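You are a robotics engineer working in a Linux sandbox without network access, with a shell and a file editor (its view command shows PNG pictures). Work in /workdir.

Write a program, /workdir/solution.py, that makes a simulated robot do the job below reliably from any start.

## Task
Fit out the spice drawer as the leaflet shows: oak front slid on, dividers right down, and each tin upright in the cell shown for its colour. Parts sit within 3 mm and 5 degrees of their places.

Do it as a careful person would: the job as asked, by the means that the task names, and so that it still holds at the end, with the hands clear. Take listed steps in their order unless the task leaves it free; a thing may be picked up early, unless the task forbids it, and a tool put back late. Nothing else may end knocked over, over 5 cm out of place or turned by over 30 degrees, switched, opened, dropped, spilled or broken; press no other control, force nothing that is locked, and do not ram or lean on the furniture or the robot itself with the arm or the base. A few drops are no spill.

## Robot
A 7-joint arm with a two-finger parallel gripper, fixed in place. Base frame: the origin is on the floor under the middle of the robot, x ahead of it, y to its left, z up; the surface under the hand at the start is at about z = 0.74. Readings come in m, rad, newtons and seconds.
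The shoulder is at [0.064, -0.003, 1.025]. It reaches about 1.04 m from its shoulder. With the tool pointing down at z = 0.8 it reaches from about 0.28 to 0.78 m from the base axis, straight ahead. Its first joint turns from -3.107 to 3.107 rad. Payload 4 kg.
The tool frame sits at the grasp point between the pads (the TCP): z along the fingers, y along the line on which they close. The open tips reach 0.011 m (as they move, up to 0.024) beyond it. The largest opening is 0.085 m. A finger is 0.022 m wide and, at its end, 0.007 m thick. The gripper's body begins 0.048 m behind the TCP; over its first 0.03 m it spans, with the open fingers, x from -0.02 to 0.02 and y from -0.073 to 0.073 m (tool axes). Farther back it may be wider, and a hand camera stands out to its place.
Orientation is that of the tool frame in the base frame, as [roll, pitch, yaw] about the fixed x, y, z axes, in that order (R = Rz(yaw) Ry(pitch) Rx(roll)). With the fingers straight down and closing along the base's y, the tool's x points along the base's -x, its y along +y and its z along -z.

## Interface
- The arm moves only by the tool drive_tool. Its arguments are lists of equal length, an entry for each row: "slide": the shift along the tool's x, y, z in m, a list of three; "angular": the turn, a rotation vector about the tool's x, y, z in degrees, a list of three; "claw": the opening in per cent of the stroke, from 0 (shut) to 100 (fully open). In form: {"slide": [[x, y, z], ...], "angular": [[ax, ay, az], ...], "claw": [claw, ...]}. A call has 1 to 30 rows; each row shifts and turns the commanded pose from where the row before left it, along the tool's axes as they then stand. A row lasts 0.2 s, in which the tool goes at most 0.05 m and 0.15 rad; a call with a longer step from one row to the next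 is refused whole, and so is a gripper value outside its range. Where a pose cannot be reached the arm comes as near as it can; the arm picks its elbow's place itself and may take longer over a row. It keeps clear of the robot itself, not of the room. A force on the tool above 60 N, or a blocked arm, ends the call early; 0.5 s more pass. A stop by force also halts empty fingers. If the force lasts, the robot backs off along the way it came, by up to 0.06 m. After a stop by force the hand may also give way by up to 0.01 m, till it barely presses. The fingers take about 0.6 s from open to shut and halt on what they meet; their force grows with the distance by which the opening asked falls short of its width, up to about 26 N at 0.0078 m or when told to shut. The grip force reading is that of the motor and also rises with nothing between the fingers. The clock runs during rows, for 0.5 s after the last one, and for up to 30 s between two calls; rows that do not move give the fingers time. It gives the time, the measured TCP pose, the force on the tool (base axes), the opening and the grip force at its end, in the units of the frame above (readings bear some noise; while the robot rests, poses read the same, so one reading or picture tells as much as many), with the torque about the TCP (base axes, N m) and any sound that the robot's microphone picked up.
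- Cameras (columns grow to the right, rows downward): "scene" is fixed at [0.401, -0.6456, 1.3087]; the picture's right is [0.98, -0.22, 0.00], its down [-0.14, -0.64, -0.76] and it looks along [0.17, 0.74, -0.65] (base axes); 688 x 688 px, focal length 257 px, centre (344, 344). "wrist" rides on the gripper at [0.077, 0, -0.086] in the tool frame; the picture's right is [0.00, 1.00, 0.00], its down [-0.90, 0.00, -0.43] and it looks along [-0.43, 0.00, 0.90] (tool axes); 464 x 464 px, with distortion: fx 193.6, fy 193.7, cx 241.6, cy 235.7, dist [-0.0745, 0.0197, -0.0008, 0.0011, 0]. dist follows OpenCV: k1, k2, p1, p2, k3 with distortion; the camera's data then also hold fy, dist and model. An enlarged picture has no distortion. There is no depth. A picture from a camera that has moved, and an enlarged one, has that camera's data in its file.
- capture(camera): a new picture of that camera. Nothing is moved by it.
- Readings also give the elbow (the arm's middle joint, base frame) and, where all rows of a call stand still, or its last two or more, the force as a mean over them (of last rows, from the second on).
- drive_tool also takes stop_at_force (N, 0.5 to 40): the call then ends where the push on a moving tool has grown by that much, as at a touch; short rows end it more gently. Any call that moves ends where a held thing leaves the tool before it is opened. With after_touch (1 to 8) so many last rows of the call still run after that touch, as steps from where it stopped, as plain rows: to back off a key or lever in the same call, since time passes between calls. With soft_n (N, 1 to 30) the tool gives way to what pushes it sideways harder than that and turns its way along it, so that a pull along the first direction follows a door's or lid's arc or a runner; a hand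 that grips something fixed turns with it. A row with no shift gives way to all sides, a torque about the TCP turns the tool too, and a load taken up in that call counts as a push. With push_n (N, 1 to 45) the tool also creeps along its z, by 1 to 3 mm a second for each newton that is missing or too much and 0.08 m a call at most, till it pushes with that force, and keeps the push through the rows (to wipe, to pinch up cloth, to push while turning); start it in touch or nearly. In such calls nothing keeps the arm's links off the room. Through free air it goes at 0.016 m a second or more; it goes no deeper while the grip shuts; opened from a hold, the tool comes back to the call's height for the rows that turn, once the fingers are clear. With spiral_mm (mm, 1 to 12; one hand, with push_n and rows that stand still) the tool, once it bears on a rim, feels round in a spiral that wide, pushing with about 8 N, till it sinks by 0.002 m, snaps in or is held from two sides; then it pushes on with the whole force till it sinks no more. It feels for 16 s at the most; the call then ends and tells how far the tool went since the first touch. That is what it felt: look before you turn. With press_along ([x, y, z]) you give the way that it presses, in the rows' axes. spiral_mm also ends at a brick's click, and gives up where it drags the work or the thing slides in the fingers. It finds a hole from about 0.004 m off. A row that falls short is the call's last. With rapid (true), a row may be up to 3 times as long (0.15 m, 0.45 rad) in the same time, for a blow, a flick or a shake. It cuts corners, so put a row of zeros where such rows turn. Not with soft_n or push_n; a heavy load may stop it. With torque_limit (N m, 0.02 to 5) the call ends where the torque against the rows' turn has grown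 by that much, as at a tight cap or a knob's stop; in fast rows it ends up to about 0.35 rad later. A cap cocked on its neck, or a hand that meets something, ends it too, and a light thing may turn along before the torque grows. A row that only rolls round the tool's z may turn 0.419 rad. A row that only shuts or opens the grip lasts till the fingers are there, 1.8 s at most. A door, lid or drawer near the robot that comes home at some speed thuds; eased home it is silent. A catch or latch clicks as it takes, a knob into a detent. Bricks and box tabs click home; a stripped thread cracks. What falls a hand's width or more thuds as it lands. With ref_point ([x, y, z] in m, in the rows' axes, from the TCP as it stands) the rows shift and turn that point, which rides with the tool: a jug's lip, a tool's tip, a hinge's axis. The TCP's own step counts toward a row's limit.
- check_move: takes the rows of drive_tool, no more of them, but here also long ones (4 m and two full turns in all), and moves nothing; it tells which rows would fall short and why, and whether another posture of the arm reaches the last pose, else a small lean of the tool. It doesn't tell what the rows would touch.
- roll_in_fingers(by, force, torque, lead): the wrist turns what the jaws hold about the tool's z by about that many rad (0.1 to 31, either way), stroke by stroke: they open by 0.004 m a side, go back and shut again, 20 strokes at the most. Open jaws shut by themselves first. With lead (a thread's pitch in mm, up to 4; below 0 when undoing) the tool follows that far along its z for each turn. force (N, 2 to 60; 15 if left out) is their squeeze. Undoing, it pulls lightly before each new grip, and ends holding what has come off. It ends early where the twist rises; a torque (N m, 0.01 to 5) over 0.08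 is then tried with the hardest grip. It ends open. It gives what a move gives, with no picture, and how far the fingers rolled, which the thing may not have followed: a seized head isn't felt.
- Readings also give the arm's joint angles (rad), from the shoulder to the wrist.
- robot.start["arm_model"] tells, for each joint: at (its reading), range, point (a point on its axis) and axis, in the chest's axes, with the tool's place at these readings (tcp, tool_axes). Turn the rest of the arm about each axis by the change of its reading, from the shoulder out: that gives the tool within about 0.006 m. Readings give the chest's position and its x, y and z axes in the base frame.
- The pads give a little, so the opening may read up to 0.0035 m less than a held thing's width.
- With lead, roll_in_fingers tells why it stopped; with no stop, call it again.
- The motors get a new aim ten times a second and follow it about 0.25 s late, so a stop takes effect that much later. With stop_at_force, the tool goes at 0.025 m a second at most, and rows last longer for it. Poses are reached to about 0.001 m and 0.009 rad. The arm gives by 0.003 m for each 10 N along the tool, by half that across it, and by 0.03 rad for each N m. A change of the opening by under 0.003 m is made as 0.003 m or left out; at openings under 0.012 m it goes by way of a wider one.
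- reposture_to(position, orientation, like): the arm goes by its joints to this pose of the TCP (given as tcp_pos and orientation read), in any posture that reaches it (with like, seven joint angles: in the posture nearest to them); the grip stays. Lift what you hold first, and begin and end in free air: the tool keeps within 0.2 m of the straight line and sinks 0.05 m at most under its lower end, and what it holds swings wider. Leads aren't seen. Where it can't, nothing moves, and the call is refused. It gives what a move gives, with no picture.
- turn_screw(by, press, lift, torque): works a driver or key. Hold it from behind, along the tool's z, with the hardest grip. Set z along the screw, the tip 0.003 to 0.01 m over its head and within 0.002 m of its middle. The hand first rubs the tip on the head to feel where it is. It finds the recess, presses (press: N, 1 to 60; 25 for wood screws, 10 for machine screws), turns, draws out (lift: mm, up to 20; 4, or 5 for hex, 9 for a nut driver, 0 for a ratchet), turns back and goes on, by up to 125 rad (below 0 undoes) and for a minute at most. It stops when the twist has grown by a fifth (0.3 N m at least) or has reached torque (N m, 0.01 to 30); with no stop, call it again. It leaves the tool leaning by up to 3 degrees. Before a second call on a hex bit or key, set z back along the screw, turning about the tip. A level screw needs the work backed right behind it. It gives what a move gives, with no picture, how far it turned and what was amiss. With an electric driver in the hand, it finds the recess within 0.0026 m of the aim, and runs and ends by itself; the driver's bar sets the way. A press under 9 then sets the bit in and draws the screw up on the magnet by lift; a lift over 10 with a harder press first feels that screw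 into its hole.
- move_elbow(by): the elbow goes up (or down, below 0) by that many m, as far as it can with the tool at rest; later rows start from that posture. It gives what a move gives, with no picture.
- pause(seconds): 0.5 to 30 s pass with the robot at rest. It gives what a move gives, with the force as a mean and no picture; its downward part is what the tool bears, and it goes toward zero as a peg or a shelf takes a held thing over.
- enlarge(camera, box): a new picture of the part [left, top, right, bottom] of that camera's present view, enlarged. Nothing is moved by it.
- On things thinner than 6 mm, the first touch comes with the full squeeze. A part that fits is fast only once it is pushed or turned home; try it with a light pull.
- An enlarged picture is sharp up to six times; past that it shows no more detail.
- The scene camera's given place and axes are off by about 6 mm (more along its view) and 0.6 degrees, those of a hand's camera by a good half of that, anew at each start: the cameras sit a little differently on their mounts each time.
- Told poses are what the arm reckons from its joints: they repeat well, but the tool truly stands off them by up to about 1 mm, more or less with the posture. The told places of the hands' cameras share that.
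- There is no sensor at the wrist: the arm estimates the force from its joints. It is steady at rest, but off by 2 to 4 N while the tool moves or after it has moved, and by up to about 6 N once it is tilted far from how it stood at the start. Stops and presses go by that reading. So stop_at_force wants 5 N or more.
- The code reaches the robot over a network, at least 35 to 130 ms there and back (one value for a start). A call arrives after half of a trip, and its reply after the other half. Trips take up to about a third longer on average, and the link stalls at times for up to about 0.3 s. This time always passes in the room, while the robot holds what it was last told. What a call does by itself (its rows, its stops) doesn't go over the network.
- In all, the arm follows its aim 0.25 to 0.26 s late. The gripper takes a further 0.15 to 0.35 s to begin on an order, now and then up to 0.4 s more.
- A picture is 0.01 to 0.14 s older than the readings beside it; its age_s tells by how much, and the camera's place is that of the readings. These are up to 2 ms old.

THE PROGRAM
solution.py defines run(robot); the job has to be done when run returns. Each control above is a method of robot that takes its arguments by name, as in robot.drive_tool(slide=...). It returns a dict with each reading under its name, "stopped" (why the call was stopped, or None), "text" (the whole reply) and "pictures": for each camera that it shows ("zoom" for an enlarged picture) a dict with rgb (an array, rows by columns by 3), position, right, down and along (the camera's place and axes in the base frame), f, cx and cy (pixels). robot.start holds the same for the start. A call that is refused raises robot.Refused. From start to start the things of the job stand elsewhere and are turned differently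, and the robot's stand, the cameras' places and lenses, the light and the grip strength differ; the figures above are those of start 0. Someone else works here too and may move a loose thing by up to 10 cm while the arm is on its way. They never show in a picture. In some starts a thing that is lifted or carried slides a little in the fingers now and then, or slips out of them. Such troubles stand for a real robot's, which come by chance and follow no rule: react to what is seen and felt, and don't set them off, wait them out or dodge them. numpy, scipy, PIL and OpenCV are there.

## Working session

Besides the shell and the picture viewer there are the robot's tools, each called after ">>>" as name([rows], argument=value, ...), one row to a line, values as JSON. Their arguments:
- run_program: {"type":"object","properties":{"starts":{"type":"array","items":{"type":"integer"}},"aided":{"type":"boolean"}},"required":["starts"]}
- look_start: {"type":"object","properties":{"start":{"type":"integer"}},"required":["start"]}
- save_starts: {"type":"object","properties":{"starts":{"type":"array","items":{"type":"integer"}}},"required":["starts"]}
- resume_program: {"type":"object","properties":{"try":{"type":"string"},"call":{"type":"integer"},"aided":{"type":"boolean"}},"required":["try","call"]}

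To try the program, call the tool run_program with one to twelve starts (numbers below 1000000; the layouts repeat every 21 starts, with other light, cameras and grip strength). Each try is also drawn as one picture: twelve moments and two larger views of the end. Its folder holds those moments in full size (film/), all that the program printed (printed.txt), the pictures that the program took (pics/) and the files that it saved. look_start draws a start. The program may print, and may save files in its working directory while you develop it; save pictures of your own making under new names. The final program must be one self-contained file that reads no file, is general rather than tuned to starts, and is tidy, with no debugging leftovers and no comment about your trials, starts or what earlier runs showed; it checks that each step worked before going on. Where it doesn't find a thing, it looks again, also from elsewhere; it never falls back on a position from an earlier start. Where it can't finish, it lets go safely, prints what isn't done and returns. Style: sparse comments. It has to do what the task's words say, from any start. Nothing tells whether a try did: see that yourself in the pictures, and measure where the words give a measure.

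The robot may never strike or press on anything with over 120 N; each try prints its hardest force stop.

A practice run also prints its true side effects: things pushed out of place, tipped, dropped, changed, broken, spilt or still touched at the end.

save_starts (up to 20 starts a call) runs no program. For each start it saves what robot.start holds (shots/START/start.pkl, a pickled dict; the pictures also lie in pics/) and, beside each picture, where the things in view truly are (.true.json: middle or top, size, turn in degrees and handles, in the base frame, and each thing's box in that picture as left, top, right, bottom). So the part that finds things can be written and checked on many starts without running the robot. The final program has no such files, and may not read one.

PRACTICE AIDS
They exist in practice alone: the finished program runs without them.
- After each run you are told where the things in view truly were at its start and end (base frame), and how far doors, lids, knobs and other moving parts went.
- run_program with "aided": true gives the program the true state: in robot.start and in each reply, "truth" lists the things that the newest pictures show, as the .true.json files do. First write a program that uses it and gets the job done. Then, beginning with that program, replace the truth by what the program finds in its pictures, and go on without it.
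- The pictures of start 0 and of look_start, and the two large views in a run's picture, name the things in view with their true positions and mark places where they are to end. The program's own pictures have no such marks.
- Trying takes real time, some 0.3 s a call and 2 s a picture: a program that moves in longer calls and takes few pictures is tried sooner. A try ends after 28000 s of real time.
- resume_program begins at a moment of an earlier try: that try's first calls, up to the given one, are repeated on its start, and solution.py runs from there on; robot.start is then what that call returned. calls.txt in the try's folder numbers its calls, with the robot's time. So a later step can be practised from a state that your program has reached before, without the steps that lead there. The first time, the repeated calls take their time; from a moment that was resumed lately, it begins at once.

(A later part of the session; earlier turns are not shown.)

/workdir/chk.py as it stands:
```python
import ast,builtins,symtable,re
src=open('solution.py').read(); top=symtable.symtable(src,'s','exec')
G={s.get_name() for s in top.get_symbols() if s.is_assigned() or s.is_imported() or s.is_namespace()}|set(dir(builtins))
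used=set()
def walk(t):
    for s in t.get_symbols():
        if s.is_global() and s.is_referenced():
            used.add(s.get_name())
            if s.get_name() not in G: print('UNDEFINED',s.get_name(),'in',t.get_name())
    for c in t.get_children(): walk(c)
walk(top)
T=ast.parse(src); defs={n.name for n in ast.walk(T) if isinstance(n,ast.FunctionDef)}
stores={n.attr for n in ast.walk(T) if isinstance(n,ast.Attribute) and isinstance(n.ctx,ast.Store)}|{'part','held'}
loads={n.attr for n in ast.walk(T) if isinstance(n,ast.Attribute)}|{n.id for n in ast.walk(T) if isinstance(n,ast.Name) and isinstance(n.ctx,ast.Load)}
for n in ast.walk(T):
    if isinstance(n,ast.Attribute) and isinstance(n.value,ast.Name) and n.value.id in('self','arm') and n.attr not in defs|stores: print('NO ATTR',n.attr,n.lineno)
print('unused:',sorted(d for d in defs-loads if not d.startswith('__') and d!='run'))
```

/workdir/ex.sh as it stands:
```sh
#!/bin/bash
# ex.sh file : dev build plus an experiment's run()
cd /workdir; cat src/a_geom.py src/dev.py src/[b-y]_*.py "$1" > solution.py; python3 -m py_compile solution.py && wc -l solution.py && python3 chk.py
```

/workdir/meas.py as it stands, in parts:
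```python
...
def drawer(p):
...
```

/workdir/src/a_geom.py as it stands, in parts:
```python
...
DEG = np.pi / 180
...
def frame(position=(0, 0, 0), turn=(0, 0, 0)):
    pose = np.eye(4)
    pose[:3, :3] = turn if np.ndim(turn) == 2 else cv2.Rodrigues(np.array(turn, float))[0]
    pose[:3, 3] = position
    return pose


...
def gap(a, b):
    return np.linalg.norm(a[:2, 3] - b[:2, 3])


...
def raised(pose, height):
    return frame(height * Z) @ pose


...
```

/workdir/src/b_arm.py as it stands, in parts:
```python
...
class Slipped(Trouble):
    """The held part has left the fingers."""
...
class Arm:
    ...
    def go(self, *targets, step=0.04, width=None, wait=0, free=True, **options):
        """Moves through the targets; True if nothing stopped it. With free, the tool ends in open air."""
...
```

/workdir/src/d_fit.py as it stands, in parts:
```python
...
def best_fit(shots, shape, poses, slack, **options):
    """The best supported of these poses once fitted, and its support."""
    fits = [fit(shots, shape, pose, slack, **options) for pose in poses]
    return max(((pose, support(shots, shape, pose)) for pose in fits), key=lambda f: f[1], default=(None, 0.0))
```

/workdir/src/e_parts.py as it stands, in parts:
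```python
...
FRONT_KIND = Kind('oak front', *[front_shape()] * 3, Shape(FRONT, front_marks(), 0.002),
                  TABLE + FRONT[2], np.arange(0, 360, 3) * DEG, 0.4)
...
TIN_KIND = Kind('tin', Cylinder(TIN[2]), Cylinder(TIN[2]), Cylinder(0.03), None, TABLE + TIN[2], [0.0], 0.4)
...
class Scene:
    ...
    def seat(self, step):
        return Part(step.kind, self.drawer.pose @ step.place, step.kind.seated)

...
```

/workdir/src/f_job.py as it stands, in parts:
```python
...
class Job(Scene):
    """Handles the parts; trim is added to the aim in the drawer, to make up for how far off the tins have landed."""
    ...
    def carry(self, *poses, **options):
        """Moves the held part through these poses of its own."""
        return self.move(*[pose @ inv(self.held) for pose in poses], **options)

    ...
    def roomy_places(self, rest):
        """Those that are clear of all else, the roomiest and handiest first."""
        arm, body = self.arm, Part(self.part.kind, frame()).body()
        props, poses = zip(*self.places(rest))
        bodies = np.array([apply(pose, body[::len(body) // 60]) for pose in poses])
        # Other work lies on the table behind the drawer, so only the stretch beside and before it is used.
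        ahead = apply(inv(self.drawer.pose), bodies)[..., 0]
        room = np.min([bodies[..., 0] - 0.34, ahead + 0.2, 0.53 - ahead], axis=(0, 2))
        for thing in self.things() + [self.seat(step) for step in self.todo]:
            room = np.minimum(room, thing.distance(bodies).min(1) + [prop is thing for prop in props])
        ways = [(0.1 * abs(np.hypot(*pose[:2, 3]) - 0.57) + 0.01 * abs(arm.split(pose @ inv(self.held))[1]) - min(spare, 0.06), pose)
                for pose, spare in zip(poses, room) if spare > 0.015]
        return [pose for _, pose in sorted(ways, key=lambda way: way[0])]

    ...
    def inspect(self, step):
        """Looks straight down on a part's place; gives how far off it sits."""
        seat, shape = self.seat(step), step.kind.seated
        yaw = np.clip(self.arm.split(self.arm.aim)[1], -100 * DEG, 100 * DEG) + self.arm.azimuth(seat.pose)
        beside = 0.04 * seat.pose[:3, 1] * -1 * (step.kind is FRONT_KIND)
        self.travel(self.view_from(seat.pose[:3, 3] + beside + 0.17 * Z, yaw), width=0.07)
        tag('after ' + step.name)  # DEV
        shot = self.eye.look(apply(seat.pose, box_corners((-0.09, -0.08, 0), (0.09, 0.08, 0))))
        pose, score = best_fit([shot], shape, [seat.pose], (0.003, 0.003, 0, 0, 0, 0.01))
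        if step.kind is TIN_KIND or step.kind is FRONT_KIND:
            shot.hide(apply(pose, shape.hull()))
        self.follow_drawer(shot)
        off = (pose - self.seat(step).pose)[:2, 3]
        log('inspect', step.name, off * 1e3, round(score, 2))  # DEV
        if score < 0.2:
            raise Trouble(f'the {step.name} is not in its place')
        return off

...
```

```bash
cd /workdir; cat dev/e8.py; for r in runs/0[2-3]*; do grep -H 'TROUBLE.*slipped' $r/log.txt 2>/dev/null; done | grep -v 'tin' | cut -c6-100
```

```text
def mess(job, rng, which='fls', fall=0):
    """Dev: drops boards on purpose."""
    arm = job.arm
    front = [p for p in job.loose if p.kind is FRONT_KIND]
    long = [p for p in job.loose if p.kind is LONG_KIND]
    shorts = [p for p in job.loose if p.kind is SHORT_KIND]
    parts = front * ('f' in which) + [shorts[rng.integers(len(shorts))]] * ('s' in which) + long * ('l' in which)
    for part in parts:
        try:
            job.locate(part); job.pick(part)
            pose = arm.aim @ job.held; side = fall or rng.choice([-1, 1])
            if part.kind is FRONT_KIND:
                pose = turned_about(raised(part.pose, 0.012), part.pose[:3, 3] - 0.08 * Z, part.pose[:3, 0] * side * 24 * DEG)
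            else:
                pose = raised(pose, -rng.uniform(0, 0.04)) @ frame((rng.uniform(-0.008, 0.008), side * rng.uniform(0.003, 0.012), 0), rng.uniform(-3, 3, 3) * DEG)
                pose = pose @ frame(turn=rng.choice([-1, 1]) * 12 * DEG * X)
            job.carry(pose)
            arm.go(width=part.size[1] + 0.03, wait=6, free=False)
            job.part, arm.load = None, np.zeros(3); part.pose = pose
            arm.go(arm.aim @ frame(-0.05 * Z), step=0.02); arm.go(job.high(arm.aim))
        except Trouble as e:
            log('mess', e); job.let_go()
    log('TROUBLE (made on purpose)', arm.t)



def run(robot):
    job = Job(robot); arm = job.arm
    job.take_stock()
    rng = np.random.default_rng(int(abs(robot.start['tcp_pos'][0]) * 1e4) + 1)
    mess(job, rng, ['s', 'l', 'ls', 's'][rng.integers(4)])
    job.todo = job.todo[1:6] + job.todo[:1] + job.todo[6:]
    job.review = lambda: None
    orig = job.fit_part
    def fit_part(step):
        if step.kind in (FRONT_KIND, TIN_KIND): raise KeyboardInterrupt
        orig(step)
    job.fit_part = fit_part
    try: job.run()
    except KeyboardInterrupt: pass
020_start44/log.txt:TROUBLE 179.6 the short divider slipped out of the fingers
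020_start48/log.txt:TROUBLE 141.4 the oak front slipped out of the fingers
020_start53/log.txt:TROUBLE 74.2 the oak front slipped out of the fingers
028_start59/log.txt:TROUBLE 385.9 the short divider slipped out of the fingers
028_start60/log.txt:TROUBLE 75.5 the oak front slipped out of the fingers
028_start74/log.txt:TROUBLE 149.7 the oak front slipped out of the fingers
030_start69/log.txt:TROUBLE 73.9 the oak front slipped out of the fingers
```

```bash
cd /workdir; python3 - <<'E'
p='src/f_job.py'; s=open(p).read()
s=s.replace("""        pose, score = best_fit([shot], shape, [seat.pose], (0.003, 0.003, 0, 0, 0, 0.01))
""","""        # A divider's ends are out of sight in the grooves.
        lengthwise = 0.003 * (step.kind in (TIN_KIND, FRONT_KIND))
        pose, score = best_fit([shot], shape, [seat.pose], (lengthwise, 0.003, 0, 0, 0, 0.01))
""")
s=s.replace("""        ways = [(0.1 * abs(np.hypot(*pose[:2, 3]) - 0.57) + 0.01""","""        handy = self.drawer.pose @ frame(0.3 * X)
        ways = [(0.1 * gap(pose, handy) + 0.01""")
open(p,'w').write(s)
E
grep -n "namedtuple('Kind'" src/e_parts.py; grep -n ' in (TIN_KIND\|kind in ' src/*.py
cat > dev/e12.py <<'E'


def run(robot):
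    """Dev: lets each divider go once, right after it has been lifted."""
    job = Job(robot); arm = job.arm
    rng = np.random.default_rng(int(abs(robot.start['tcp_pos'][0]) * 1e4) + 1)
    job.todo = job.todo[1:6] + job.todo[:1] + job.todo[6:]
    job.review = lambda: None
    orig, hold, dropped = job.fit_part, job.measure_hold, set()
    def measure_hold(*a):
        name = job.todo[0].name
        if name not in dropped and name in ('long divider', 'short divider 1', 'short divider 3'):
            dropped.add(name)
            part = job.part
            job.carry(raised(arm.aim @ job.held, -rng.uniform(0, 0.04)) @ frame(turn=rng.uniform(-4, 4) * DEG * Y))
            arm.go(width=0.025, wait=5, free=False)
            job.part, arm.load = None, np.zeros(3); part.pose = arm.pose @ job.held
            raise Slipped('dropped on purpose')
        return hold(*a)
    def fit_part(step):
        if step.kind is FRONT_KIND or step.kind is TIN_KIND: raise KeyboardInterrupt
        orig(step)
    job.fit_part, job.measure_hold = fit_part, measure_hold
    try: job.run()
    except KeyboardInterrupt: pass
E
```

```text
7:Kind = namedtuple('Kind', 'name stored whole seated marks height yaws sure')
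src/e_parts.py:386:        long, shorts = ([part.pose for part in self.loose if part.kind is kind] for kind in (LONG_KIND, SHORT_KIND))
src/e_parts.py:398:            for kind in filter(self.missing, KINDS):
src/f_job.py:399:        lengthwise = 0.003 * (step.kind in (TIN_KIND, FRONT_KIND))
```

```bash
cd /workdir; ./ex.sh dev/e12.py
```

```text
1637 solution.py
unused: []
```

>>> run_program(starts=[63,64,66,68,71,72])

```text
start 63: the program ran to its end; ended at 692 s after 293 calls; force stops 0; side effects: none; picture: runs/032_start63/film.png
truly, at the start (base frame, m): oak drawer front middle [0.751, -0.314, 0.786], turned 14.0 degrees; long divider middle [0.785, -0.006, 0.767], turned -85.0 degrees; short divider middle [0.715, -0.088, 0.767], turned -85.0 degrees; short divider middle [0.703, 0.063, 0.767], turned -85.0 degrees; short divider middle [0.753, -0.085, 0.767], turned -85.0 degrees; short divider middle [0.741, 0.066, 0.767], turned -85.0 degrees; cinnamon tin middle [0.505, 0.166, 0.782], turned -154.0 degrees; paprika tin middle [0.388, 0.165, 0.782], turned 8.0 degrees; turmeric tin middle [0.42, -0.275, 0.782], turned -114.0 degrees; thyme tin middle [0.71, 0.175, 0.782], turned -78.0 degrees; cloves tin middle [0.566, 0.255, 0.782], turned 50.0 degrees; ginger tin middle [0.635, -0.302, 0.782], turned 130.0 degrees; poppy seeds tin middle [0.746, 0.271, 0.782], turned -94.0 degrees; mace tin middle [0.594, 0.148, 0.782], turned -100.0 degrees; nutmeg tin middle [0.597, -0.395, 0.782], turned -82.0 degrees; juniper tin middle [0.528, -0.283, 0.782], turned -68.0 degrees
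truly, at the end (base frame, m): oak drawer front middle [0.751, -0.314, 0.786], turned 14.0 degrees; long divider middle [0.566, -0.061, 0.769], turned 90.0 degrees; short divider middle [0.566, -0.032, 0.769], turned 180.0 degrees; short divider middle [0.566, -0.091, 0.769], turned 180.0 degrees; short divider middle [0.567, 0.029, 0.769], turned 179.0 degrees; short divider middle [0.566, -0.151, 0.769], turned 180.0 degrees; paprika tin middle [0.388, 0.165, 0.782], turned 8.0 degrees; turmeric tin middle [0.42, -0.275, 0.782], turned -114.0 degrees; thyme tin middle [0.71, 0.175, 0.782], turned -78.0 degrees; ginger tin middle [0.635, -0.302, 0.782], turned 130.0 degrees; poppy seeds tin middle [0.746, 0.271, 0.782], turned -94.0 degrees; mace tin middle [0.594, 0.148, 0.782], turned -100.0 degrees; nutmeg tin middle [0.597, -0.395, 0.782], turned -82.0 degrees; juniper tin middle [0.528, -0.283, 0.782], turned -68.0 degrees; spice drawer box middle [0.566, -0.065, 0.769], turned -90.0 degrees; slotted divider stand middle [0.745, -0.01, 0.749], turned -85.0 degrees
long divider: dropped on purpose
short divider 1: dropped on purpose
short divider 3: dropped on purpose

start 64: the program ran to its end; ended at 462 s after 226 calls; force stops 0; side effects: none; picture: runs/032_start64/film.png
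truly, at the start (base frame, m): oak drawer front middle [0.721, -0.293, 0.786], turned -35.0 degrees; long divider middle [0.786, 0.022, 0.767], turned -95.0 degrees; short divider middle [0.703, -0.046, 0.767], turned -95.0 degrees; short divider middle [0.718, 0.105, 0.767], turned -95.0 degrees; short divider middle [0.741, -0.05, 0.767], turned -95.0 degrees; short divider middle [0.755, 0.102, 0.767], turned -95.0 degrees; cinnamon tin middle [0.639, 0.317, 0.782], turned -157.0 degrees; paprika tin middle [0.412, 0.111, 0.782], turned 94.0 degrees; turmeric tin middle [0.403, -0.364, 0.782], turned -152.0 degrees; thyme tin middle [0.698, 0.233, 0.782], turned -60.0 degrees; cloves tin middle [0.517, 0.221, 0.782], turned -60.0 degrees; ginger tin middle [0.703, -0.161, 0.782], turned -151.0 degrees; poppy seeds tin middle [0.768, 0.318, 0.782], turned -139.0 degrees; mace tin middle [0.613, 0.213, 0.782], turned -81.0 degrees; nutmeg tin middle [0.551, -0.28, 0.782], turned -40.0 degrees; juniper tin middle [0.44, -0.218, 0.782], turned -62.0 degrees
truly, at the end (base frame, m): oak drawer front middle [0.721, -0.293, 0.786], turned -35.0 degrees; long divider middle [0.573, -0.007, 0.769], turned 90.0 degrees; short divider middle [0.573, 0.083, 0.769], turned -180.0 degrees; short divider middle [0.573, -0.037, 0.769], turned -180.0 degrees; short divider middle [0.573, 0.023, 0.769], turned -180.0 degrees; short divider middle [0.574, -0.097, 0.769], turned -179.0 degrees; cinnamon tin middle [0.639, 0.317, 0.782], turned -157.0 degrees; paprika tin middle [0.412, 0.111, 0.782], turned 94.0 degrees; turmeric tin middle [0.403, -0.364, 0.782], turned -152.0 degrees; thyme tin middle [0.698, 0.233, 0.782], turned -60.0 degrees; ginger tin middle [0.703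, -0.161, 0.782], turned -151.0 degrees; poppy seeds tin middle [0.768, 0.318, 0.782], turned -139.0 degrees; nutmeg tin middle [0.551, -0.28, 0.782], turned -40.0 degrees; juniper tin middle [0.44, -0.218, 0.782], turned -62.0 degrees; spice drawer box middle [0.573, -0.01, 0.769], turned -90.0 degrees; slotted divider stand middle [0.73, 0.028, 0.749], turned -95.0 degrees
long divider: dropped on purpose
short divider 1: dropped on purpose
short divider 3: dropped on purpose

start 66: the program ran to its end; ended at 458 s after 226 calls; force stops 0; side effects: none; picture: runs/032_start66/film.png
truly, at the start (base frame, m): oak drawer front middle [0.753, -0.295, 0.786], turned 37.0 degrees; long divider middle [0.766, 0.046, 0.767], turned -94.0 degrees; short divider middle [0.685, -0.024, 0.767], turned -94.0 degrees; short divider middle [0.695, 0.127, 0.767], turned -94.0 degrees; short divider middle [0.723, -0.027, 0.767], turned -94.0 degrees; short divider middle [0.733, 0.125, 0.767], turned -94.0 degrees; cinnamon tin middle [0.608, 0.315, 0.782], turned -124.0 degrees; paprika tin middle [0.538, 0.208, 0.782], turned -90.0 degrees; turmeric tin middle [0.429, -0.255, 0.782], turned -84.0 degrees; thyme tin middle [0.702, 0.233, 0.782], turned -74.0 degrees; cloves tin middle [0.464, 0.339, 0.782], turned -37.0 degrees; ginger tin middle [0.615, -0.238, 0.782], turned -102.0 degrees; poppy seeds tin middle [0.683, 0.316, 0.782], turned -94.0 degrees; mace tin middle [0.624, 0.22, 0.782], turned -92.0 degrees; nutmeg tin middle [0.603, -0.365, 0.782], turned -94.0 degrees; juniper tin middle [0.509, -0.292, 0.782], turned -33.0 degrees
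truly, at the end (base frame, m): oak drawer front middle [0.753, -0.295, 0.786], turned 37.0 degrees; long divider middle [0.575, -0.009, 0.769], turned 90.0 degrees; short divider middle [0.575, 0.081, 0.769], turned -180.0 degrees; short divider middle [0.575, 0.021, 0.769], turned -180.0 degrees; short divider middle [0.575, -0.039, 0.769], turned -180.0 degrees; short divider middle [0.576, -0.099, 0.769], turned 180.0 degrees; cinnamon tin middle [0.608, 0.315, 0.782], turned -124.0 degrees; paprika tin middle [0.538, 0.208, 0.782], turned -90.0 degrees; turmeric tin middle [0.429, -0.255, 0.782], turned -84.0 degrees; thyme tin middle [0.702, 0.233, 0.782], turned -74.0 degrees; cloves tin middle [0.464, 0.339, 0.782], turned -37.0 degrees; ginger tin middle [0.615, -0.238, 0.782], turned -102.0 degrees; poppy seeds tin middle [0.683, 0.316, 0.782], turned -94.0 degrees; mace tin middle [0.624, 0.22, 0.782], turned -92.0 degrees; nutmeg tin middle [0.603, -0.365, 0.782], turned -94.0 degrees; juniper tin middle [0.509, -0.292, 0.782], turned -33.0 degrees
long divider: dropped on purpose
short divider 1: dropped on purpose
short divider 3: dropped on purpose

start 68: the program ran to its end; ended at 937 s after 336 calls; force stops 0; side effects: none; picture: runs/032_start68/film.png
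truly, at the start (base frame, m): oak drawer front middle [0.757, -0.377, 0.786], turned -4.0 degrees; long divider middle [0.774, -0.068, 0.767], turned -79.0 degrees; short divider middle [0.715, -0.157, 0.767], turned -79.0 degrees; short divider middle [0.685, -0.008, 0.767], turned -79.0 degrees; short divider middle [0.752, -0.15, 0.767], turned -79.0 degrees; short divider middle [0.722, -0.001, 0.767], turned -79.0 degrees; cinnamon tin middle [0.634, 0.244, 0.782], turned -95.0 degrees; paprika tin middle [0.395, 0.049, 0.782], turned -102.0 degrees; turmeric tin middle [0.491, -0.484, 0.782], turned -70.0 degrees; thyme tin middle [0.743, 0.135, 0.782], turned -82.0 degrees; cloves tin middle [0.564, 0.212, 0.782], turned -87.0 degrees; ginger tin middle [0.687, -0.316, 0.782], turned -126.0 degrees; poppy seeds tin middle [0.713, 0.226, 0.782], turned -77.0 degrees; mace tin middle [0.632, 0.127, 0.782], turned -87.0 degrees; nutmeg tin middle [0.694, -0.397, 0.782], turned -82.0 degrees; juniper tin middle [0.491, -0.405, 0.782], turned -87.0 degrees
truly, at the end (base frame, m): oak drawer front middle [0.757, -0.377, 0.786], turned -4.0 degrees; long divider middle [0.752, -0.075, 0.761], turned -82.0 degrees; short divider middle [0.698, -0.159, 0.767], turned -81.0 degrees; short divider middle [0.674, -0.01, 0.767], turned -81.0 degrees; short divider middle [0.568, -0.038, 0.769], turned 90.0 degrees; short divider middle [0.71, -0.004, 0.767], turned -81.0 degrees; cinnamon tin middle [0.634, 0.244, 0.782], turned -95.0 degrees; paprika tin middle [0.395, 0.049, 0.782], turned -102.0 degrees; turmeric tin middle [0.491, -0.484, 0.782], turned -70.0 degrees; thyme tin middle [0.743, 0.135, 0.782], turned -82.0 degrees; cloves tin middle [0.564,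 0.212, 0.782], turned -87.0 degrees; ginger tin middle [0.687, -0.316, 0.782], turned -126.0 degrees; poppy seeds tin middle [0.713, 0.226, 0.782], turned -77.0 degrees; mace tin middle [0.632, 0.127, 0.782], turned -87.0 degrees; nutmeg tin middle [0.694, -0.397, 0.782], turned -82.0 degrees; juniper tin middle [0.491, -0.405, 0.782], turned -87.0 degrees
long divider: dropped on purpose
long divider: the fingers missed the long divider
long divider: the fingers missed the long divider
long divider: the fingers missed the long divider
long divider: the fingers missed the long divider
long divider: the long divider is not in its place
Not done: long divider, short divider 1, short divider 2, short divider 3, short divider 4, oak front, cinnamon tin, paprika tin, turmeric tin, thyme tin, cloves tin, ginger tin, poppy seed tin, mace tin, nutmeg tin, juniper tin

start 71: the program ran to its end; ended at 469 s after 226 calls; force stops 0; side effects: none; picture: runs/032_start71/film.png
truly, at the start (base frame, m): oak drawer front middle [0.705, -0.363, 0.786], turned -11.0 degrees; long divider middle [0.751, -0.07, 0.767], turned -91.0 degrees; short divider middle [0.674, -0.145, 0.767], turned -91.0 degrees; short divider middle [0.676, 0.007, 0.767], turned -91.0 degrees; short divider middle [0.712, -0.145, 0.767], turned -91.0 degrees; short divider middle [0.714, 0.007, 0.767], turned -91.0 degrees; cinnamon tin middle [0.507, 0.109, 0.782], turned -135.0 degrees; paprika tin middle [0.442, 0.016, 0.782], turned -68.0 degrees; turmeric tin middle [0.433, -0.444, 0.782], turned -73.0 degrees; thyme tin middle [0.743, 0.126, 0.782], turned -99.0 degrees; cloves tin middle [0.486, 0.195, 0.782], turned -24.0 degrees; ginger tin middle [0.615, -0.37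, 0.782], turned -104.0 degrees; poppy seeds tin middle [0.706, 0.223, 0.782], turned -118.0 degrees; mace tin middle [0.624, 0.106, 0.782], turned -77.0 degrees; nutmeg tin middle [0.537, -0.418, 0.782], turned -70.0 degrees; juniper tin middle [0.461, -0.316, 0.782], turned -88.0 degrees
truly, at the end (base frame, m): oak drawer front middle [0.705, -0.363, 0.786], turned -11.0 degrees; long divider middle [0.572, -0.113, 0.769], turned 90.0 degrees; short divider middle [0.572, -0.203, 0.769], turned -180.0 degrees; short divider middle [0.572, -0.143, 0.769], turned 180.0 degrees; short divider middle [0.572, -0.084, 0.769], turned -180.0 degrees; short divider middle [0.572, -0.023, 0.769], turned -180.0 degrees; cinnamon tin middle [0.507, 0.109, 0.782], turned -135.0 degrees; paprika tin middle [0.442, 0.016, 0.782], turned -68.0 degrees; turmeric tin middle [0.433, -0.444, 0.782], turned -73.0 degrees; thyme tin middle [0.743, 0.126, 0.782], turned -99.0 degrees; cloves tin middle [0.486, 0.195, 0.782], turned -24.0 degrees; ginger tin middle [0.615, -0.37, 0.782], turned -104.0 degrees; poppy seeds tin middle [0.706, 0.223, 0.782], turned -118.0 degrees; mace tin middle [0.624, 0.106, 0.782], turned -77.0 degrees; nutmeg tin middle [0.537, -0.418, 0.782], turned -70.0 degrees; juniper tin middle [0.461, -0.316, 0.782], turned -88.0 degrees
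long divider: dropped on purpose
short divider 1: dropped on purpose
short divider 3: dropped on purpose

start 72: the program ran to its end; ended at 997 s after 420 calls; force stops 0; side effects: none; picture: runs/032_start72/film.png
truly, at the start (base frame, m): oak drawer front middle [0.729, -0.351, 0.786], turned -20.0 degrees; long divider middle [0.75, -0.035, 0.767], turned -91.0 degrees; short divider middle [0.673, -0.109, 0.767], turned -91.0 degrees; short divider middle [0.676, 0.043, 0.767], turned -91.0 degrees; short divider middle [0.711, -0.11, 0.767], turned -91.0 degrees; short divider middle [0.714, 0.042, 0.767], turned -91.0 degrees; cinnamon tin middle [0.622, 0.288, 0.782], turned -140.0 degrees; paprika tin middle [0.52, 0.169, 0.782], turned -78.0 degrees; turmeric tin middle [0.42, -0.336, 0.782], turned -106.0 degrees; thyme tin middle [0.714, 0.177, 0.782], turned -92.0 degrees; cloves tin middle [0.461, 0.287, 0.782], turned -58.0 degrees; ginger tin middle [0.635, -0.313, 0.782], turned -176.0 degrees; poppy seeds tin middle [0.723, 0.288, 0.782], turned -113.0 degrees; mace tin middle [0.62, 0.18, 0.782], turned -116.0 degrees; nutmeg tin middle [0.604, -0.428, 0.782], turned 25.0 degrees; juniper tin middle [0.547, -0.33, 0.782], turned -53.0 degrees
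truly, at the end (base frame, m): oak drawer front middle [0.729, -0.351, 0.786], turned -20.0 degrees; long divider middle [0.568, -0.055, 0.769], turned -90.0 degrees; short divider middle [0.568, -0.145, 0.769], turned 0.0 degrees; short divider middle [0.568, -0.025, 0.769], turned -180.0 degrees; short divider middle [0.568, -0.085, 0.769], turned -180.0 degrees; short divider middle [0.568, 0.035, 0.769], turned -180.0 degrees; turmeric tin middle [0.42, -0.336, 0.782], turned -106.0 degrees; thyme tin middle [0.714, 0.177, 0.782], turned -92.0 degrees; cloves tin middle [0.461, 0.287, 0.782], turned -58.0 degrees; ginger tin middle [0.635, -0.313, 0.782], turned -176.0 degrees; poppy seeds tin middle [0.723, 0.288, 0.782], turned -113.0 degrees; mace tin middle [0.62, 0.18, 0.782], turned -116.0 degrees; nutmeg tin middle [0.604, -0.428, 0.782], turned 25.0 degrees; juniper tin middle [0.547, -0.33, 0.782], turned -53.0 degrees; spice drawer box middle [0.568, -0.059, 0.769], turned -90.0 degrees; slotted divider stand middle [0.711, -0.034, 0.749], turned -91.0 degrees
long divider: dropped on purpose
long divider: the long divider slipped out of the fingers
short divider 1: dropped on purpose
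short divider 3: dropped on purpose
```

```bash
cd /workdir; for r in 63 72; do echo == $r; grep '^near\|TROUBLE\|^aside\|final' runs/032_start$r/log.txt | cut -c1-110 | paste -sd' ' | sed 's/ near/\nnear/g; s/ TROUBLE/\nTROUBLE/g; s/ aside/\naside/g' | cut -c1-120; done; echo == 68;  awk '/TROUBLE/{f=1} f' runs/032_start68/log.txt | grep -v '^   go\|^== \|^   shot\|part tin\|part oak\|find tin\|find oak\|drawer far' | cut -c1-140 | head -75
```

```text
== 63
TROUBLE 96.7 dropped on purpose
TROUBLE 216.7 dropped on purpose
near short divider [ 0.6662 -0.0331  0.7394] 94 95 support 0.31 square 0.23 0.03   final 0.06
near short divider [ 0.776  -0.0287  0.7908] 91 23 support 0.36 square 0.00 0.03   final 0.06
near short divider [0.7411 0.0667 0.7672] 94 2 support 0.51 square 0.45 0.45   final 0.46
near short divider [0.741  0.066  0.7676] 94 1 support 0.48 square 0.48 0.36   final 0.55
TROUBLE 493.8 dropped on purpose
near short divider [0.741  0.0667 0.7672] 94 2 support 0.46 square 0.42 0.45   final 0.45
near short divider [0.7404 0.0664 0.7664] 95 1 support 0.50 square 0.49 0.43   final 0.56
== 72
TROUBLE 111.3 dropped on purpose
near short divider [ 0.7104 -0.1095  0.7672] 89 1 support 0.45 square 0.45 0.27   final 0.46
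near short divider [ 0.7104 -0.1089  0.7672] 89 0 support 0.45 square 0.45 0.29   final 0.47
TROUBLE 282.8 the long divider slipped out of the fingers
TROUBLE 450.9 dropped on purpose
near short divider [0.7944 0.0696 0.7696] 91 19 support 0.32 square 0.12 0.0   final 0.00
near short divider [0.7939 0.0511 0.7734] 96 24 support 0.21 square 0.00 0.03   final 0.06
near short divider [ 0.7103 -0.1088  0.7669] 89 0 support 0.43 square 0.42 0.22   final 0.40
near short divider [ 0.71   -0.109   0.7669] 89 0 support 0.45 square 0.45 0.3   final 0.49
TROUBLE 761.7 dropped on purpose
near short divider [ 0.7096 -0.1097  0.7672] 89 1 support 0.39 square 0.38 0.24   final 0.40
near short divider [ 0.7092 -0.11    0.7667] 89 0 support 0.43 square 0.42 0.25   final 0.46
== 68
TROUBLE 116.0 dropped on purpose
find long divider [0.29 0.29 0.25 0.25 0.25 0.3  0.17 0.25 0.25]
closer long divider [ 0.7376 -0.0842  0.7889] 0.29 0.3
closer long divider [ 0.7338 -0.0655  0.789 ] 0.29 0.27
closer long divider [ 0.7458 -0.1245  0.7888] 0.3 0.3
find short divider [0.7  0.68 0.62 0.62 0.44 0.43 0.38 0.26 0.27 0.35 0.32 0.28]
near long divider [ 0.78   -0.0637  0.7608] 102 90 support 0.57 square 0.56 0.77
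  final 0.62
near long divider [ 0.78   -0.0641  0.7599] -78 91 support 0.67 square 0.60 0.76
  final 0.69
  part short divider [ 0.7504 -0.1492  0.7895] 101.6 0 
  part short divider [ 0.7206 -0.0001  0.7892] 101.4 0 
  part short divider [ 0.6835 -0.0074  0.7892] 101.2 0 
  part short divider [ 0.7131 -0.1567  0.7892] 101.9 0 
  part long divider [ 0.8015 -0.0596  0.761 ] -77.9 90 
grasp long divider 8.08 [ 0.789  -0.101   0.7834] yaw -76 lean [-37.219  -5.355   0.   ] 0.044 0.055999999999999994 pad [ 37.872 -21.419 -22
TROUBLE 260.3 the fingers missed the long divider
find long divider [0.28 0.27 0.25 0.25 0.28 0.28 0.25 0.27 0.16]
closer long divider [ 0.7387 -0.0895  0.7892] 0.27 0.31
closer long divider [ 0.7309 -0.0652  0.789 ] 0.25 0.2
closer long divider [ 0.6954 -0.0678  0.7888] 0.27 0.25
find short divider [0.7  0.59 0.65 0.65 0.37 0.28 0.26 0.34 0.31 0.3  0.28 0.35]
near long divider [ 0.7676 -0.0673  0.7611] -78 89 support 0.56 square 0.54 0.85
  final 0.60
near long divider [ 0.7677 -0.0677  0.7603] 102 91 support 0.66 square 0.63 0.85
  final 0.71
  part short divider [ 0.7447 -0.15    0.7895] 101.4 0 
  part short divider [0.7202 0.0001 0.7889] 101.3 0 
  part short divider [ 0.7128 -0.1565  0.7893] 101.4 0 
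  part short divider [ 0.683  -0.0073  0.789 ] 101.3 0 
  part long divider [ 0.7892 -0.063   0.761 ] 102.1 90 
grasp long divider 9.51 [ 0.7768 -0.1044  0.7834] yaw -76 lean [-37.218  -5.365   0.   ] 0.044 0.049999999999999996 pad [-37.872  21.419 -22
TROUBLE 409.1 the fingers missed the long divider
find long divider [0.3  0.3  0.3  0.26 0.28 0.24 0.25 0.31 0.29]
closer long divider [ 0.6922 -0.098   0.7889] 0.3 0.31
closer long divider [ 0.7244 -0.0923  0.7885] 0.3 0.35
find short divider [0.63 0.69 0.68 0.59 0.3  0.17 0.29 0.38 0.32 0.41 0.26 0.28]
closer short divider [ 0.723  -0.1217  0.7888] 0.32 0.28
near short divider [ 0.7687 -0.1616  0.7619] 97 76 support 0.38 square 0.35 0.78
  final 0.35
near short divider [ 0.7656 -0.1623  0.7601] 99 89 support 0.47 square 0.44 0.82
  final 0.47
near short divider [0.7359 0.0147 0.7647] -81 81 support 0.44 square 0.45 0.63
  final 0.45
near short divider [0.7362 0.0149 0.7604] -81 91 support 0.50 square 0.48 0.82
  final 0.51
  part long divider [ 0.7244 -0.0923  0.7885] 99.4 0 
  part short divider [ 0.7018 -0.1581  0.7893] 99.6 0 
  part short divider [ 0.677  -0.0086  0.7892] 99.1 0 
  part short divider [ 0.7437 -0.1658  0.761 ] 99.2 90 
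  part short divider [0.7144 0.0112 0.761 ] -80.6 90 
grasp long divider 1.03 [ 0.725  -0.096   0.7875] yaw 99 lean [15.787  2.601 -0.   ] 0.006 0.022 pad [-3.837  0.    -0.974]
pre [ 0.7226 -0.0809  0.7885] moved [-1.75  11.331  0.014] -0.07 support 0.32
grasp long divider 0.37 [ 0.7226 -0.0809  0.7854] yaw 99 lean [-0. -0.  0.] 0.006 0.022 pad [ 0.     0.    -3.079]
TROUBLE 574.2 the fingers missed the long divider
find long divider [0.32 0.25 0.3  0.3  0.24 0.28 0.27 0.24 0.16]
closer long divider [ 0.7243 -0.0922  0.7888] 0.32 0.37
find short divider [0.67 0.61 0.67 0.62 0.28 0.39 0.32 0.33 0.26 0.3  0.39 0.18]
closer short divider [ 0.723  -0.1219  0.7889] 0.32 0.29
near short divider [ 0.7717 -0.1611  0.7608] -81 89 support 0.51 square 0.50 0.92
  final 0.52
near short divider [ 0.7716 -0.1613  0.7601] -81 89 support 0.54 square 0.53 0.61
  final 0.54
near short divider [0.7422 0.0161 0.7616] -80 89 support 0.49 square 0.48 0.85
  final 0.52
near short divider [0.7422 0.0157 0.7607] -81 90 support 0.54 square 0.53 0.75
  final 0.57
  part long divider [ 0.7243 -0.0922  0.7888] 99.4 0 
  part short divider [ 0.702  -0.158   0.7893] 99.8 0 
  part short divider [ 0.677  -0.0085  0.7891] 99.3 0 
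  part short divider [ 0.7499 -0.1648  0.761 ] -80.7 90 
  part short divider [0.7205 0.0121 0.761 ] -80.7 90 
grasp long divider 1.02 [ 0.7249 -0.096   0.7878] yaw 99 lean [15.787  2.602 -0.   ] 0.006 0.022 pad [-3.837  0.    -0.974]
pre [ 0.7225 -0.0814  0.7888] moved [-1.799 10.756 -0.005] 0.03 support 0.33
grasp long divider 0.39 [ 0.7225 -0.0814  0.7857] yaw -81 lean [-0. -0.  0.] 0.006 0.022 pad [ 0.     0.    -3.079]
```

```bash
cd /workdir && ls && wc -l src/* && cat build.sh ex.sh && ls runs | tail -20
```

```text
__pycache__
build.sh
cal3.npy
chk.py
closer.pkl
col.pkl
dev
ex.sh
lay.py
lay.txt
m.png
m2.png
m_scene.png
m_t1.png
m_t7.png
meas.py
meas2.py
mont.py
o1.txt
o2.txt
off.py
par3.pkl
par3b.pkl
pics
res.py
runs
shots
slips.py
solution.py
src
src_bak1
src_bak2
src_bak3
src_bak4
src_bak5
start0
t.py
t1.py
t10.py
t11.py
t12.py
t13.py
t14.py
t15.py
t16.py
t17.py
t18.py
t19.py
t2.py
t20.py
t21.py
t22.py
t23.py
t24.py
t3.py
t3b.py
t4.py
t5.py
t6.py
t7.py
t8.py
t9.py
tins.pkl
tr.py
v.py
v2.py
vt.py
  123 src/a_geom.py
  128 src/b_arm.py
   69 src/c_cam.py
  324 src/d_fit.py
   22 src/dev.py
  437 src/e_parts.py
  509 src/f_job.py
 1612 total
#!/bin/bash
# build.sh [final]
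cd /workdir
if [ "$1" = final ]; then cat src/[a-y]_*.py | grep -v '# DEV$' > solution.py
else cat src/a_geom.py src/dev.py src/[b-y]_*.py > solution.py; fi
python3 -m py_compile solution.py && wc -l solution.py && python3 chk.py
#!/bin/bash
# ex.sh file : dev build plus an experiment's run()
cd /workdir; cat src/a_geom.py src/dev.py src/[b-y]_*.py "$1" > solution.py; python3 -m py_compile solution.py && wc -l solution.py && python3 chk.py
029_start60
029_start74
030_start63
030_start64
030_start65
030_start66
030_start67
030_start68
030_start69
030_start70
030_start71
030_start72
031_start63
031_start68
032_start63
032_start64
032_start66
032_start68
032_start71
032_start72
```

```bash
cd /workdir && cat src/a_geom.py src/b_arm.py src/c_cam.py
```

```text
"""Fits out the spice drawer: oak front, long divider, short dividers, then the tins row by row."""
import copy
import functools
import itertools
from collections import Counter, namedtuple

import cv2
import numpy as np
from scipy.fft import fft2, ifft2, next_fast_len
from scipy.optimize import linear_sum_assignment
from scipy.spatial.transform import Rotation

X, Y, Z = np.eye(3)
DEG = np.pi / 180
TABLE = 0.74
AREA = (0.24, 0.92, -0.74, 0.64)

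# A part's frame lies in the middle of its top, z up, x along its length.
DRAWER = np.array([0.314, 0.134, 0.058])
FRONT = np.array([0.156, 0.018, 0.092])
PULL = np.array([0.100, 0.0065, 0.012])
RACK = np.array([0.257, 0.108, 0.018])
LONG = np.array([0.301, 0.006, 0.044])
SHORT = np.array([0.121, 0.006, 0.044])
TIN = np.array([0.048, 0.048, 0.085])
WALL, FLOOR, PITCH, RACK_FLOOR = 0.010, 0.007, 0.060, 0.005
GROOVES = PITCH * np.array([-1.5, -0.5, 0.5, 1.5])


def frame(position=(0, 0, 0), turn=(0, 0, 0)):
    pose = np.eye(4)
    pose[:3, :3] = turn if np.ndim(turn) == 2 else cv2.Rodrigues(np.array(turn, float))[0]
    pose[:3, 3] = position
    return pose


def inv(pose):
    return frame(-pose[:3, :3].T @ pose[:3, 3], pose[:3, :3].T)


def apply(pose, points):
    return np.asarray(points) @ pose[:3, :3].T + pose[:3, 3]


def rotvec(pose):
    return Rotation.from_matrix(pose[:3, :3]).as_rotvec()


def unit(v):
    return v / (np.linalg.norm(v, axis=-1, keepdims=True) + 1e-12)


def wrap(angle, period=2 * np.pi):
    return (angle + period / 2) % period - period / 2


def heading(pose):
    return np.arctan2(pose[1, 0], pose[0, 0])


def tilt(pose):
    return np.arccos(np.clip(pose[2, 2], -1, 1))


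def gap(a, b):
    return np.linalg.norm(a[:2, 3] - b[:2, 3])


def around(pose, radius):
    x, y = pose[:2, 3]
    return x - radius, x + radius, y - radius, y + radius


def raised(pose, height):
    return frame(height * Z) @ pose


def turned_about(pose, pivot, turn):
    return frame(pivot, turn) @ frame(-np.asarray(pivot)) @ pose


def tool_down(position, yaw, lean=0.0):
    """Tool pose with its x (the camera's side) along yaw; a lean swings the fingers that way."""
    return frame(position, yaw * Z) @ frame(turn=np.pi * X) @ frame(turn=lean * Y)


def lattice(xs, ys, zs):
    return np.array(list(itertools.product(xs, ys, zs)), float)


def box_corners(low, high):
    return lattice(*zip(low, high))


def tip_reach(width):
    return 0.057 * np.sqrt(1 - ((width / 2 - 0.006) / 0.057) ** 2) - 0.033


def hand_parts(width):
    """Corner sets of the convex pieces of the hand, in the tool frame; the camera comes last."""
    h, tip = width / 2, tip_reach(width)
    parts = []
    for side in (1, -1):
        knuckle = box_corners((-0.016, h, tip - 0.058), (0.016, h + 0.026, tip - 0.044))
        pieces = [box_corners((-0.011, h, tip - 0.044), (0.011, h + 0.008, tip)),
                  np.vstack([knuckle, box_corners((-0.02, h, tip - 0.044), (0.02, h + 0.012, tip - 0.038))]),
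                  np.vstack([knuckle, box_corners((-0.02, 0.005, -0.09), (0.02, 0.074, -0.062))])]
        parts += [piece * [1, side, 1] for piece in pieces]
    return parts + [box_corners((-0.02, -0.04, -0.09), (0.02, 0.04, -0.046)),
                    box_corners((-0.062, -0.043, -0.2), (0.03, 0.043, -0.078)),
                    box_corners((0.06, -0.024, -0.115), (0.104, 0.024, -0.076))]


@functools.lru_cache(None)
def hand_points(width):
    """Points all over the hand, in the tool frame."""
    points = []
    for part in hand_parts(width):
        for a, b in itertools.combinations(part, 2):
            points.append(np.linspace(a, b, int(np.linalg.norm(b - a) / 0.012) + 2))
    return np.unique(np.round(np.vstack(points) / 0.002), axis=0) * 0.002


class Trouble(Exception):
    """A step did not work out."""


class Slipped(Trouble):
    """The held part has left the fingers."""


class Missing(Trouble):
    """A part is nowhere to be seen."""


class Arm:
    """Drives the tool along straight paths and keeps track of the pose that it is told to hold."""

    def __init__(self, robot):
        self.robot = robot
        start, model = robot.start, robot.start['arm_model']
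        chest = frame(start['chest position'], np.array(start['chest axes']).T)
        joints = apply(chest, model['point'])
        self.shoulder = np.array([*joints[0, :2], joints[1, 2]])
        self.hand = np.linalg.norm(apply(chest, model['tcp']) - joints[5])
        self.upper, self.fore = np.linalg.norm(joints[3] - joints[1]), np.linalg.norm(joints[5] - joints[3])
        self.claw = 100.0
        self.load = np.zeros(3)
        self.note(start, True)

    def note(self, reply, anew=False):
        self.pose = frame(reply['tcp_pos'], Rotation.from_euler('xyz', reply['orientation']).as_matrix())
        self.width, self.joints = reply['width'], reply['joint angles']
        self.force, self.stopped = np.array(reply['ft_force']), reply['stopped']
        self.t = reply['t']; self.elbow = np.array(reply['elbow']); self.torque = np.array(reply['torque']); self.truth = near_truth(reply, self.pose)  # DEV
        if anew:
            self.aim, self.readings = self.pose.copy(), 0

    def azimuth(self, pose):
        return np.arctan2(*(pose[:2, 3] - self.shoulder[:2])[::-1])

    def to_wrist(self, pose):
        return pose[:3, 3] - self.hand * pose[:3, 2] - self.shoulder

    def spare_reach(self, pose):
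        return self.upper + self.fore - 0.008 - np.linalg.norm(self.to_wrist(pose))

    def can_reach(self, pose):
        """Whether the arm gets there with its elbow up and the wrist bent down, neither too little nor too far."""
        span = self.to_wrist(pose)
        length, along = np.linalg.norm(span), unit(span)
        cosine = np.clip((length ** 2 + self.fore ** 2 - self.upper ** 2) / (2 * length * self.fore), -1, 1)
        forearm = along * cosine - unit(Z - along * along[2]) * np.sqrt(1 - cosine ** 2)
        down = np.cross(unit(np.cross(Z, along)), forearm)
        return self.spare_reach(pose) > 0 and length > 0.3 and down @ pose[:3, 2] > 0 and 0.35 < np.arccos(forearm @ pose[:3, 2]) < 1.95

    def within_reach(self, pose):
        """Leans the tool about the foot of what it holds, just enough to reach."""
        pivot = apply(pose, self.load)
        axis = unit(np.cross(Z, self.shoulder - pivot))
        for _ in range(40):
            short = -self.spare_reach(pose)
            if short <= 0:
                break
            pose = turned_about(pose, pivot, axis * min(0.05, 2.5 * short + 1e-4))
        return pose

    def split(self, pose):
        """The tool's lean as a rotation vector, and its yaw counted from the arm's own direction."""
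        axis = np.cross(-Z, pose[:3, 2])
        lean = unit(axis) * np.arctan2(np.linalg.norm(axis), -pose[2, 2])
        return lean, wrap(heading(frame(turn=-lean) @ pose) - self.azimuth(pose))

    def path(self, start, end, step):
        """Poses from start to end that never turn the wrist through its dead zone."""
        (lean0, yaw0), (lean1, yaw1) = self.split(start), self.split(end)
        yaw0, yaw1 = yaw0 + self.azimuth(start), yaw1 + self.azimuth(end)
        foot0, foot1 = apply(start, self.load), apply(end, self.load)
        turn = np.hypot(yaw1 - yaw0, np.linalg.norm(lean1 - lean0))
        count = max(1, int(np.ceil(max(np.linalg.norm(foot1 - foot0) / step, turn / 0.13))))
        poses = []
        for s in np.arange(1, count + 1) / count:
            pose = frame(foot0 + s * (foot1 - foot0), lean0 + s * (lean1 - lean0))
            poses.append(self.within_reach(pose @ tool_down((0, 0, 0), yaw0 + s * (yaw1 - yaw0)) @ frame(-self.load)))
        return poses

    def go(self, *targets, step=0.04, width=None, wait=0, free=True, **options):
        """Moves through the targets; True if nothing stopped it. With free, the tool ends in open air."""
        if width is not None:
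            self.claw = float(np.clip(width / 0.085 * 100, 0, 100))
        rows, last = [], self.aim
        for target in targets:
            for pose in self.path(last, target, step):
                move = inv(last) @ pose
                count = int(max(np.linalg.norm(move[:3, 3]) / 0.049, np.linalg.norm(rotvec(move)) / 0.148)) + 1
                for k in range(1, count + 1):
                    rows.append(last @ frame(move[:3, 3] * k / count, rotvec(move) * k / count))
                last = pose
        rows += [last] * wait
        for first in range(0, len(rows), 30):
            slides, turns, aim = [], [], self.aim
            for pose in rows[first:first + 30]:
                # The robot rounds its rows, so each one makes up for what the last left over.
                move = inv(aim) @ pose
                slides.append(np.round(move[:3, 3], 4).tolist())
                turns.append(np.round(rotvec(move) / DEG, 2).tolist())
                aim = aim @ frame(slides[-1], np.multiply(turns[-1], DEG))
            self.note(self.robot.drive_tool(slide=slides, angular=turns, claw=[self.claw] * len(slides), **options))
            self.aim = aim
            miss = inv(self.aim) @ self.pose
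            log('   go', round(self.t, 1), self.aim[:3, 3], 'miss', (self.pose[:3, 3] - self.aim[:3, 3]) * 1e3, rotvec(miss) / DEG, 'F', self.force, 'w', self.width, 'el %.2f' % self.elbow[2], 'q', np.round(self.joints, 1), self.truth, (self.stopped or '')[:110])  # DEV
            if self.stopped or (free and np.linalg.norm(miss[:3, 3]) > 0.006):
                self.aim, self.readings = self.pose.copy(), 0
                return False
            if free and targets:
                # Each move lands a little off at random, so the mean of the readings tells the aim.
                self.readings += 1
                share = 1 / min(self.readings, 8)
                self.aim = self.aim @ frame(miss[:3, 3] * share, rotvec(miss) * share)
        return True

    def unwind(self, pose):
        """Rises well above the table and goes to the pose in an elbow-up posture."""
        self.go(raised(self.aim, max(TABLE + 0.3 - self.aim[2, 3], 0)))
        pose = self.within_reach(pose)
        like = [self.azimuth(pose), 0.5, 0.0, 1.2, 0.0, 1.3, self.split(pose)[1]]
        angles = Rotation.from_matrix(pose[:3, :3]).as_euler('xyz').tolist()
        try:
            self.note(self.robot.reposture_to(position=pose[:3, 3].tolist(), orientation=angles, like=[float(q) for q in like]), True)
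        except self.robot.Refused:
            self.go(pose)


def camera_pose(picture):
    axes = np.array([picture['right'], picture['down'], picture['along']]).T
    return frame(picture['position'], Rotation.from_matrix(axes).as_matrix())


class Shot:
    """An enlarged wrist picture, with the hand and what it holds masked out."""

    def __init__(self, picture, eye, width):
        self.eye, self.told = eye, camera_pose(picture)
        self.rgb = np.asarray(picture['rgb'], np.float32)
        self.size = np.array(self.rgb.shape[1::-1])
        self.f, self.centre = picture['f'], np.array([picture['cx'], picture['cy']]) - 0.5
        self.smooth = cv2.GaussianBlur(self.rgb, (0, 0), 0.7)
        self.tone = np.log(self.smooth + 60) * 160
        self.tool = self.told @ inv(eye.mount)
        self.free = np.ones(self.rgb.shape[:2], np.uint8)
        for part in hand_parts(width)[:-2]:
            self.hide(apply(self.tool, part))

    @property
    def pose(self):
        return self.told @ self.eye.offset

    def pixels(self, points):
        q = apply(inv(self.pose), points)
        return q[..., :2] / np.maximum(q[..., 2:], 0.004) * self.f + self.centre

    def hide(self, points):
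        hull = cv2.convexHull(np.clip(self.pixels(points), -2e4, 2e4).astype(np.int32))
        cv2.fillConvexPoly(self.free, hull, 0)
        cv2.polylines(self.free, [hull], True, 0, int(self.f / 35) + 2)

    def shows(self, uv):
        inside = ((uv > 3) & (uv < self.size - 4)).all(-1)
        u, v = np.moveaxis(np.clip(uv, 0, self.size - 1).astype(int), -1, 0)
        return inside & (self.free[v, u] > 0)

    def sample(self, image, uv):
        uv = uv.astype(np.float32)
        return cv2.remap(image, uv[..., 0], uv[..., 1], cv2.INTER_LINEAR, borderMode=cv2.BORDER_REPLICATE)


class Eye:
    """The wrist camera; offset is where it truly sits relative to its told place."""

    def __init__(self, robot, arm):
        self.robot, self.arm = robot, arm
        self.lens = robot.start['pictures']['wrist']
        self.mount = inv(arm.pose) @ camera_pose(self.lens)
        self.offset = np.eye(4)

    def look(self, points=None):
        """A picture enlarged to the part of the view that holds these points."""
        lens, size = self.lens, self.lens['rgb'].shape[0]
        low, high = np.zeros(2), np.full(2, size)
        if points is not None:
            q = apply(inv(self.arm.pose @ self.mount), points)
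            xy = q[:, :2] / np.maximum(q[:, 2:], 0.02)
            r2 = np.minimum((xy ** 2).sum(1, keepdims=True), 2.5)
            uv = xy * (1 + lens['dist'][0] * r2 + lens['dist'][1] * r2 ** 2) * lens['f'] + [lens['cx'], lens['cy']]
            low, high = np.clip(uv.min(0) - 8, 0, size), np.clip(uv.max(0) + 8, 0, size)
        side = int(max((high - low).max(), size / 5))
        left, top = np.clip((low + high - side) / 2, 0, size - side).astype(int).tolist()
        reply = self.robot.enlarge(camera='wrist', box=[left, top, left + side, top + side])
        record(reply, self)  # DEV
        return Shot(reply['pictures']['zoom'], self, self.arm.width)
```

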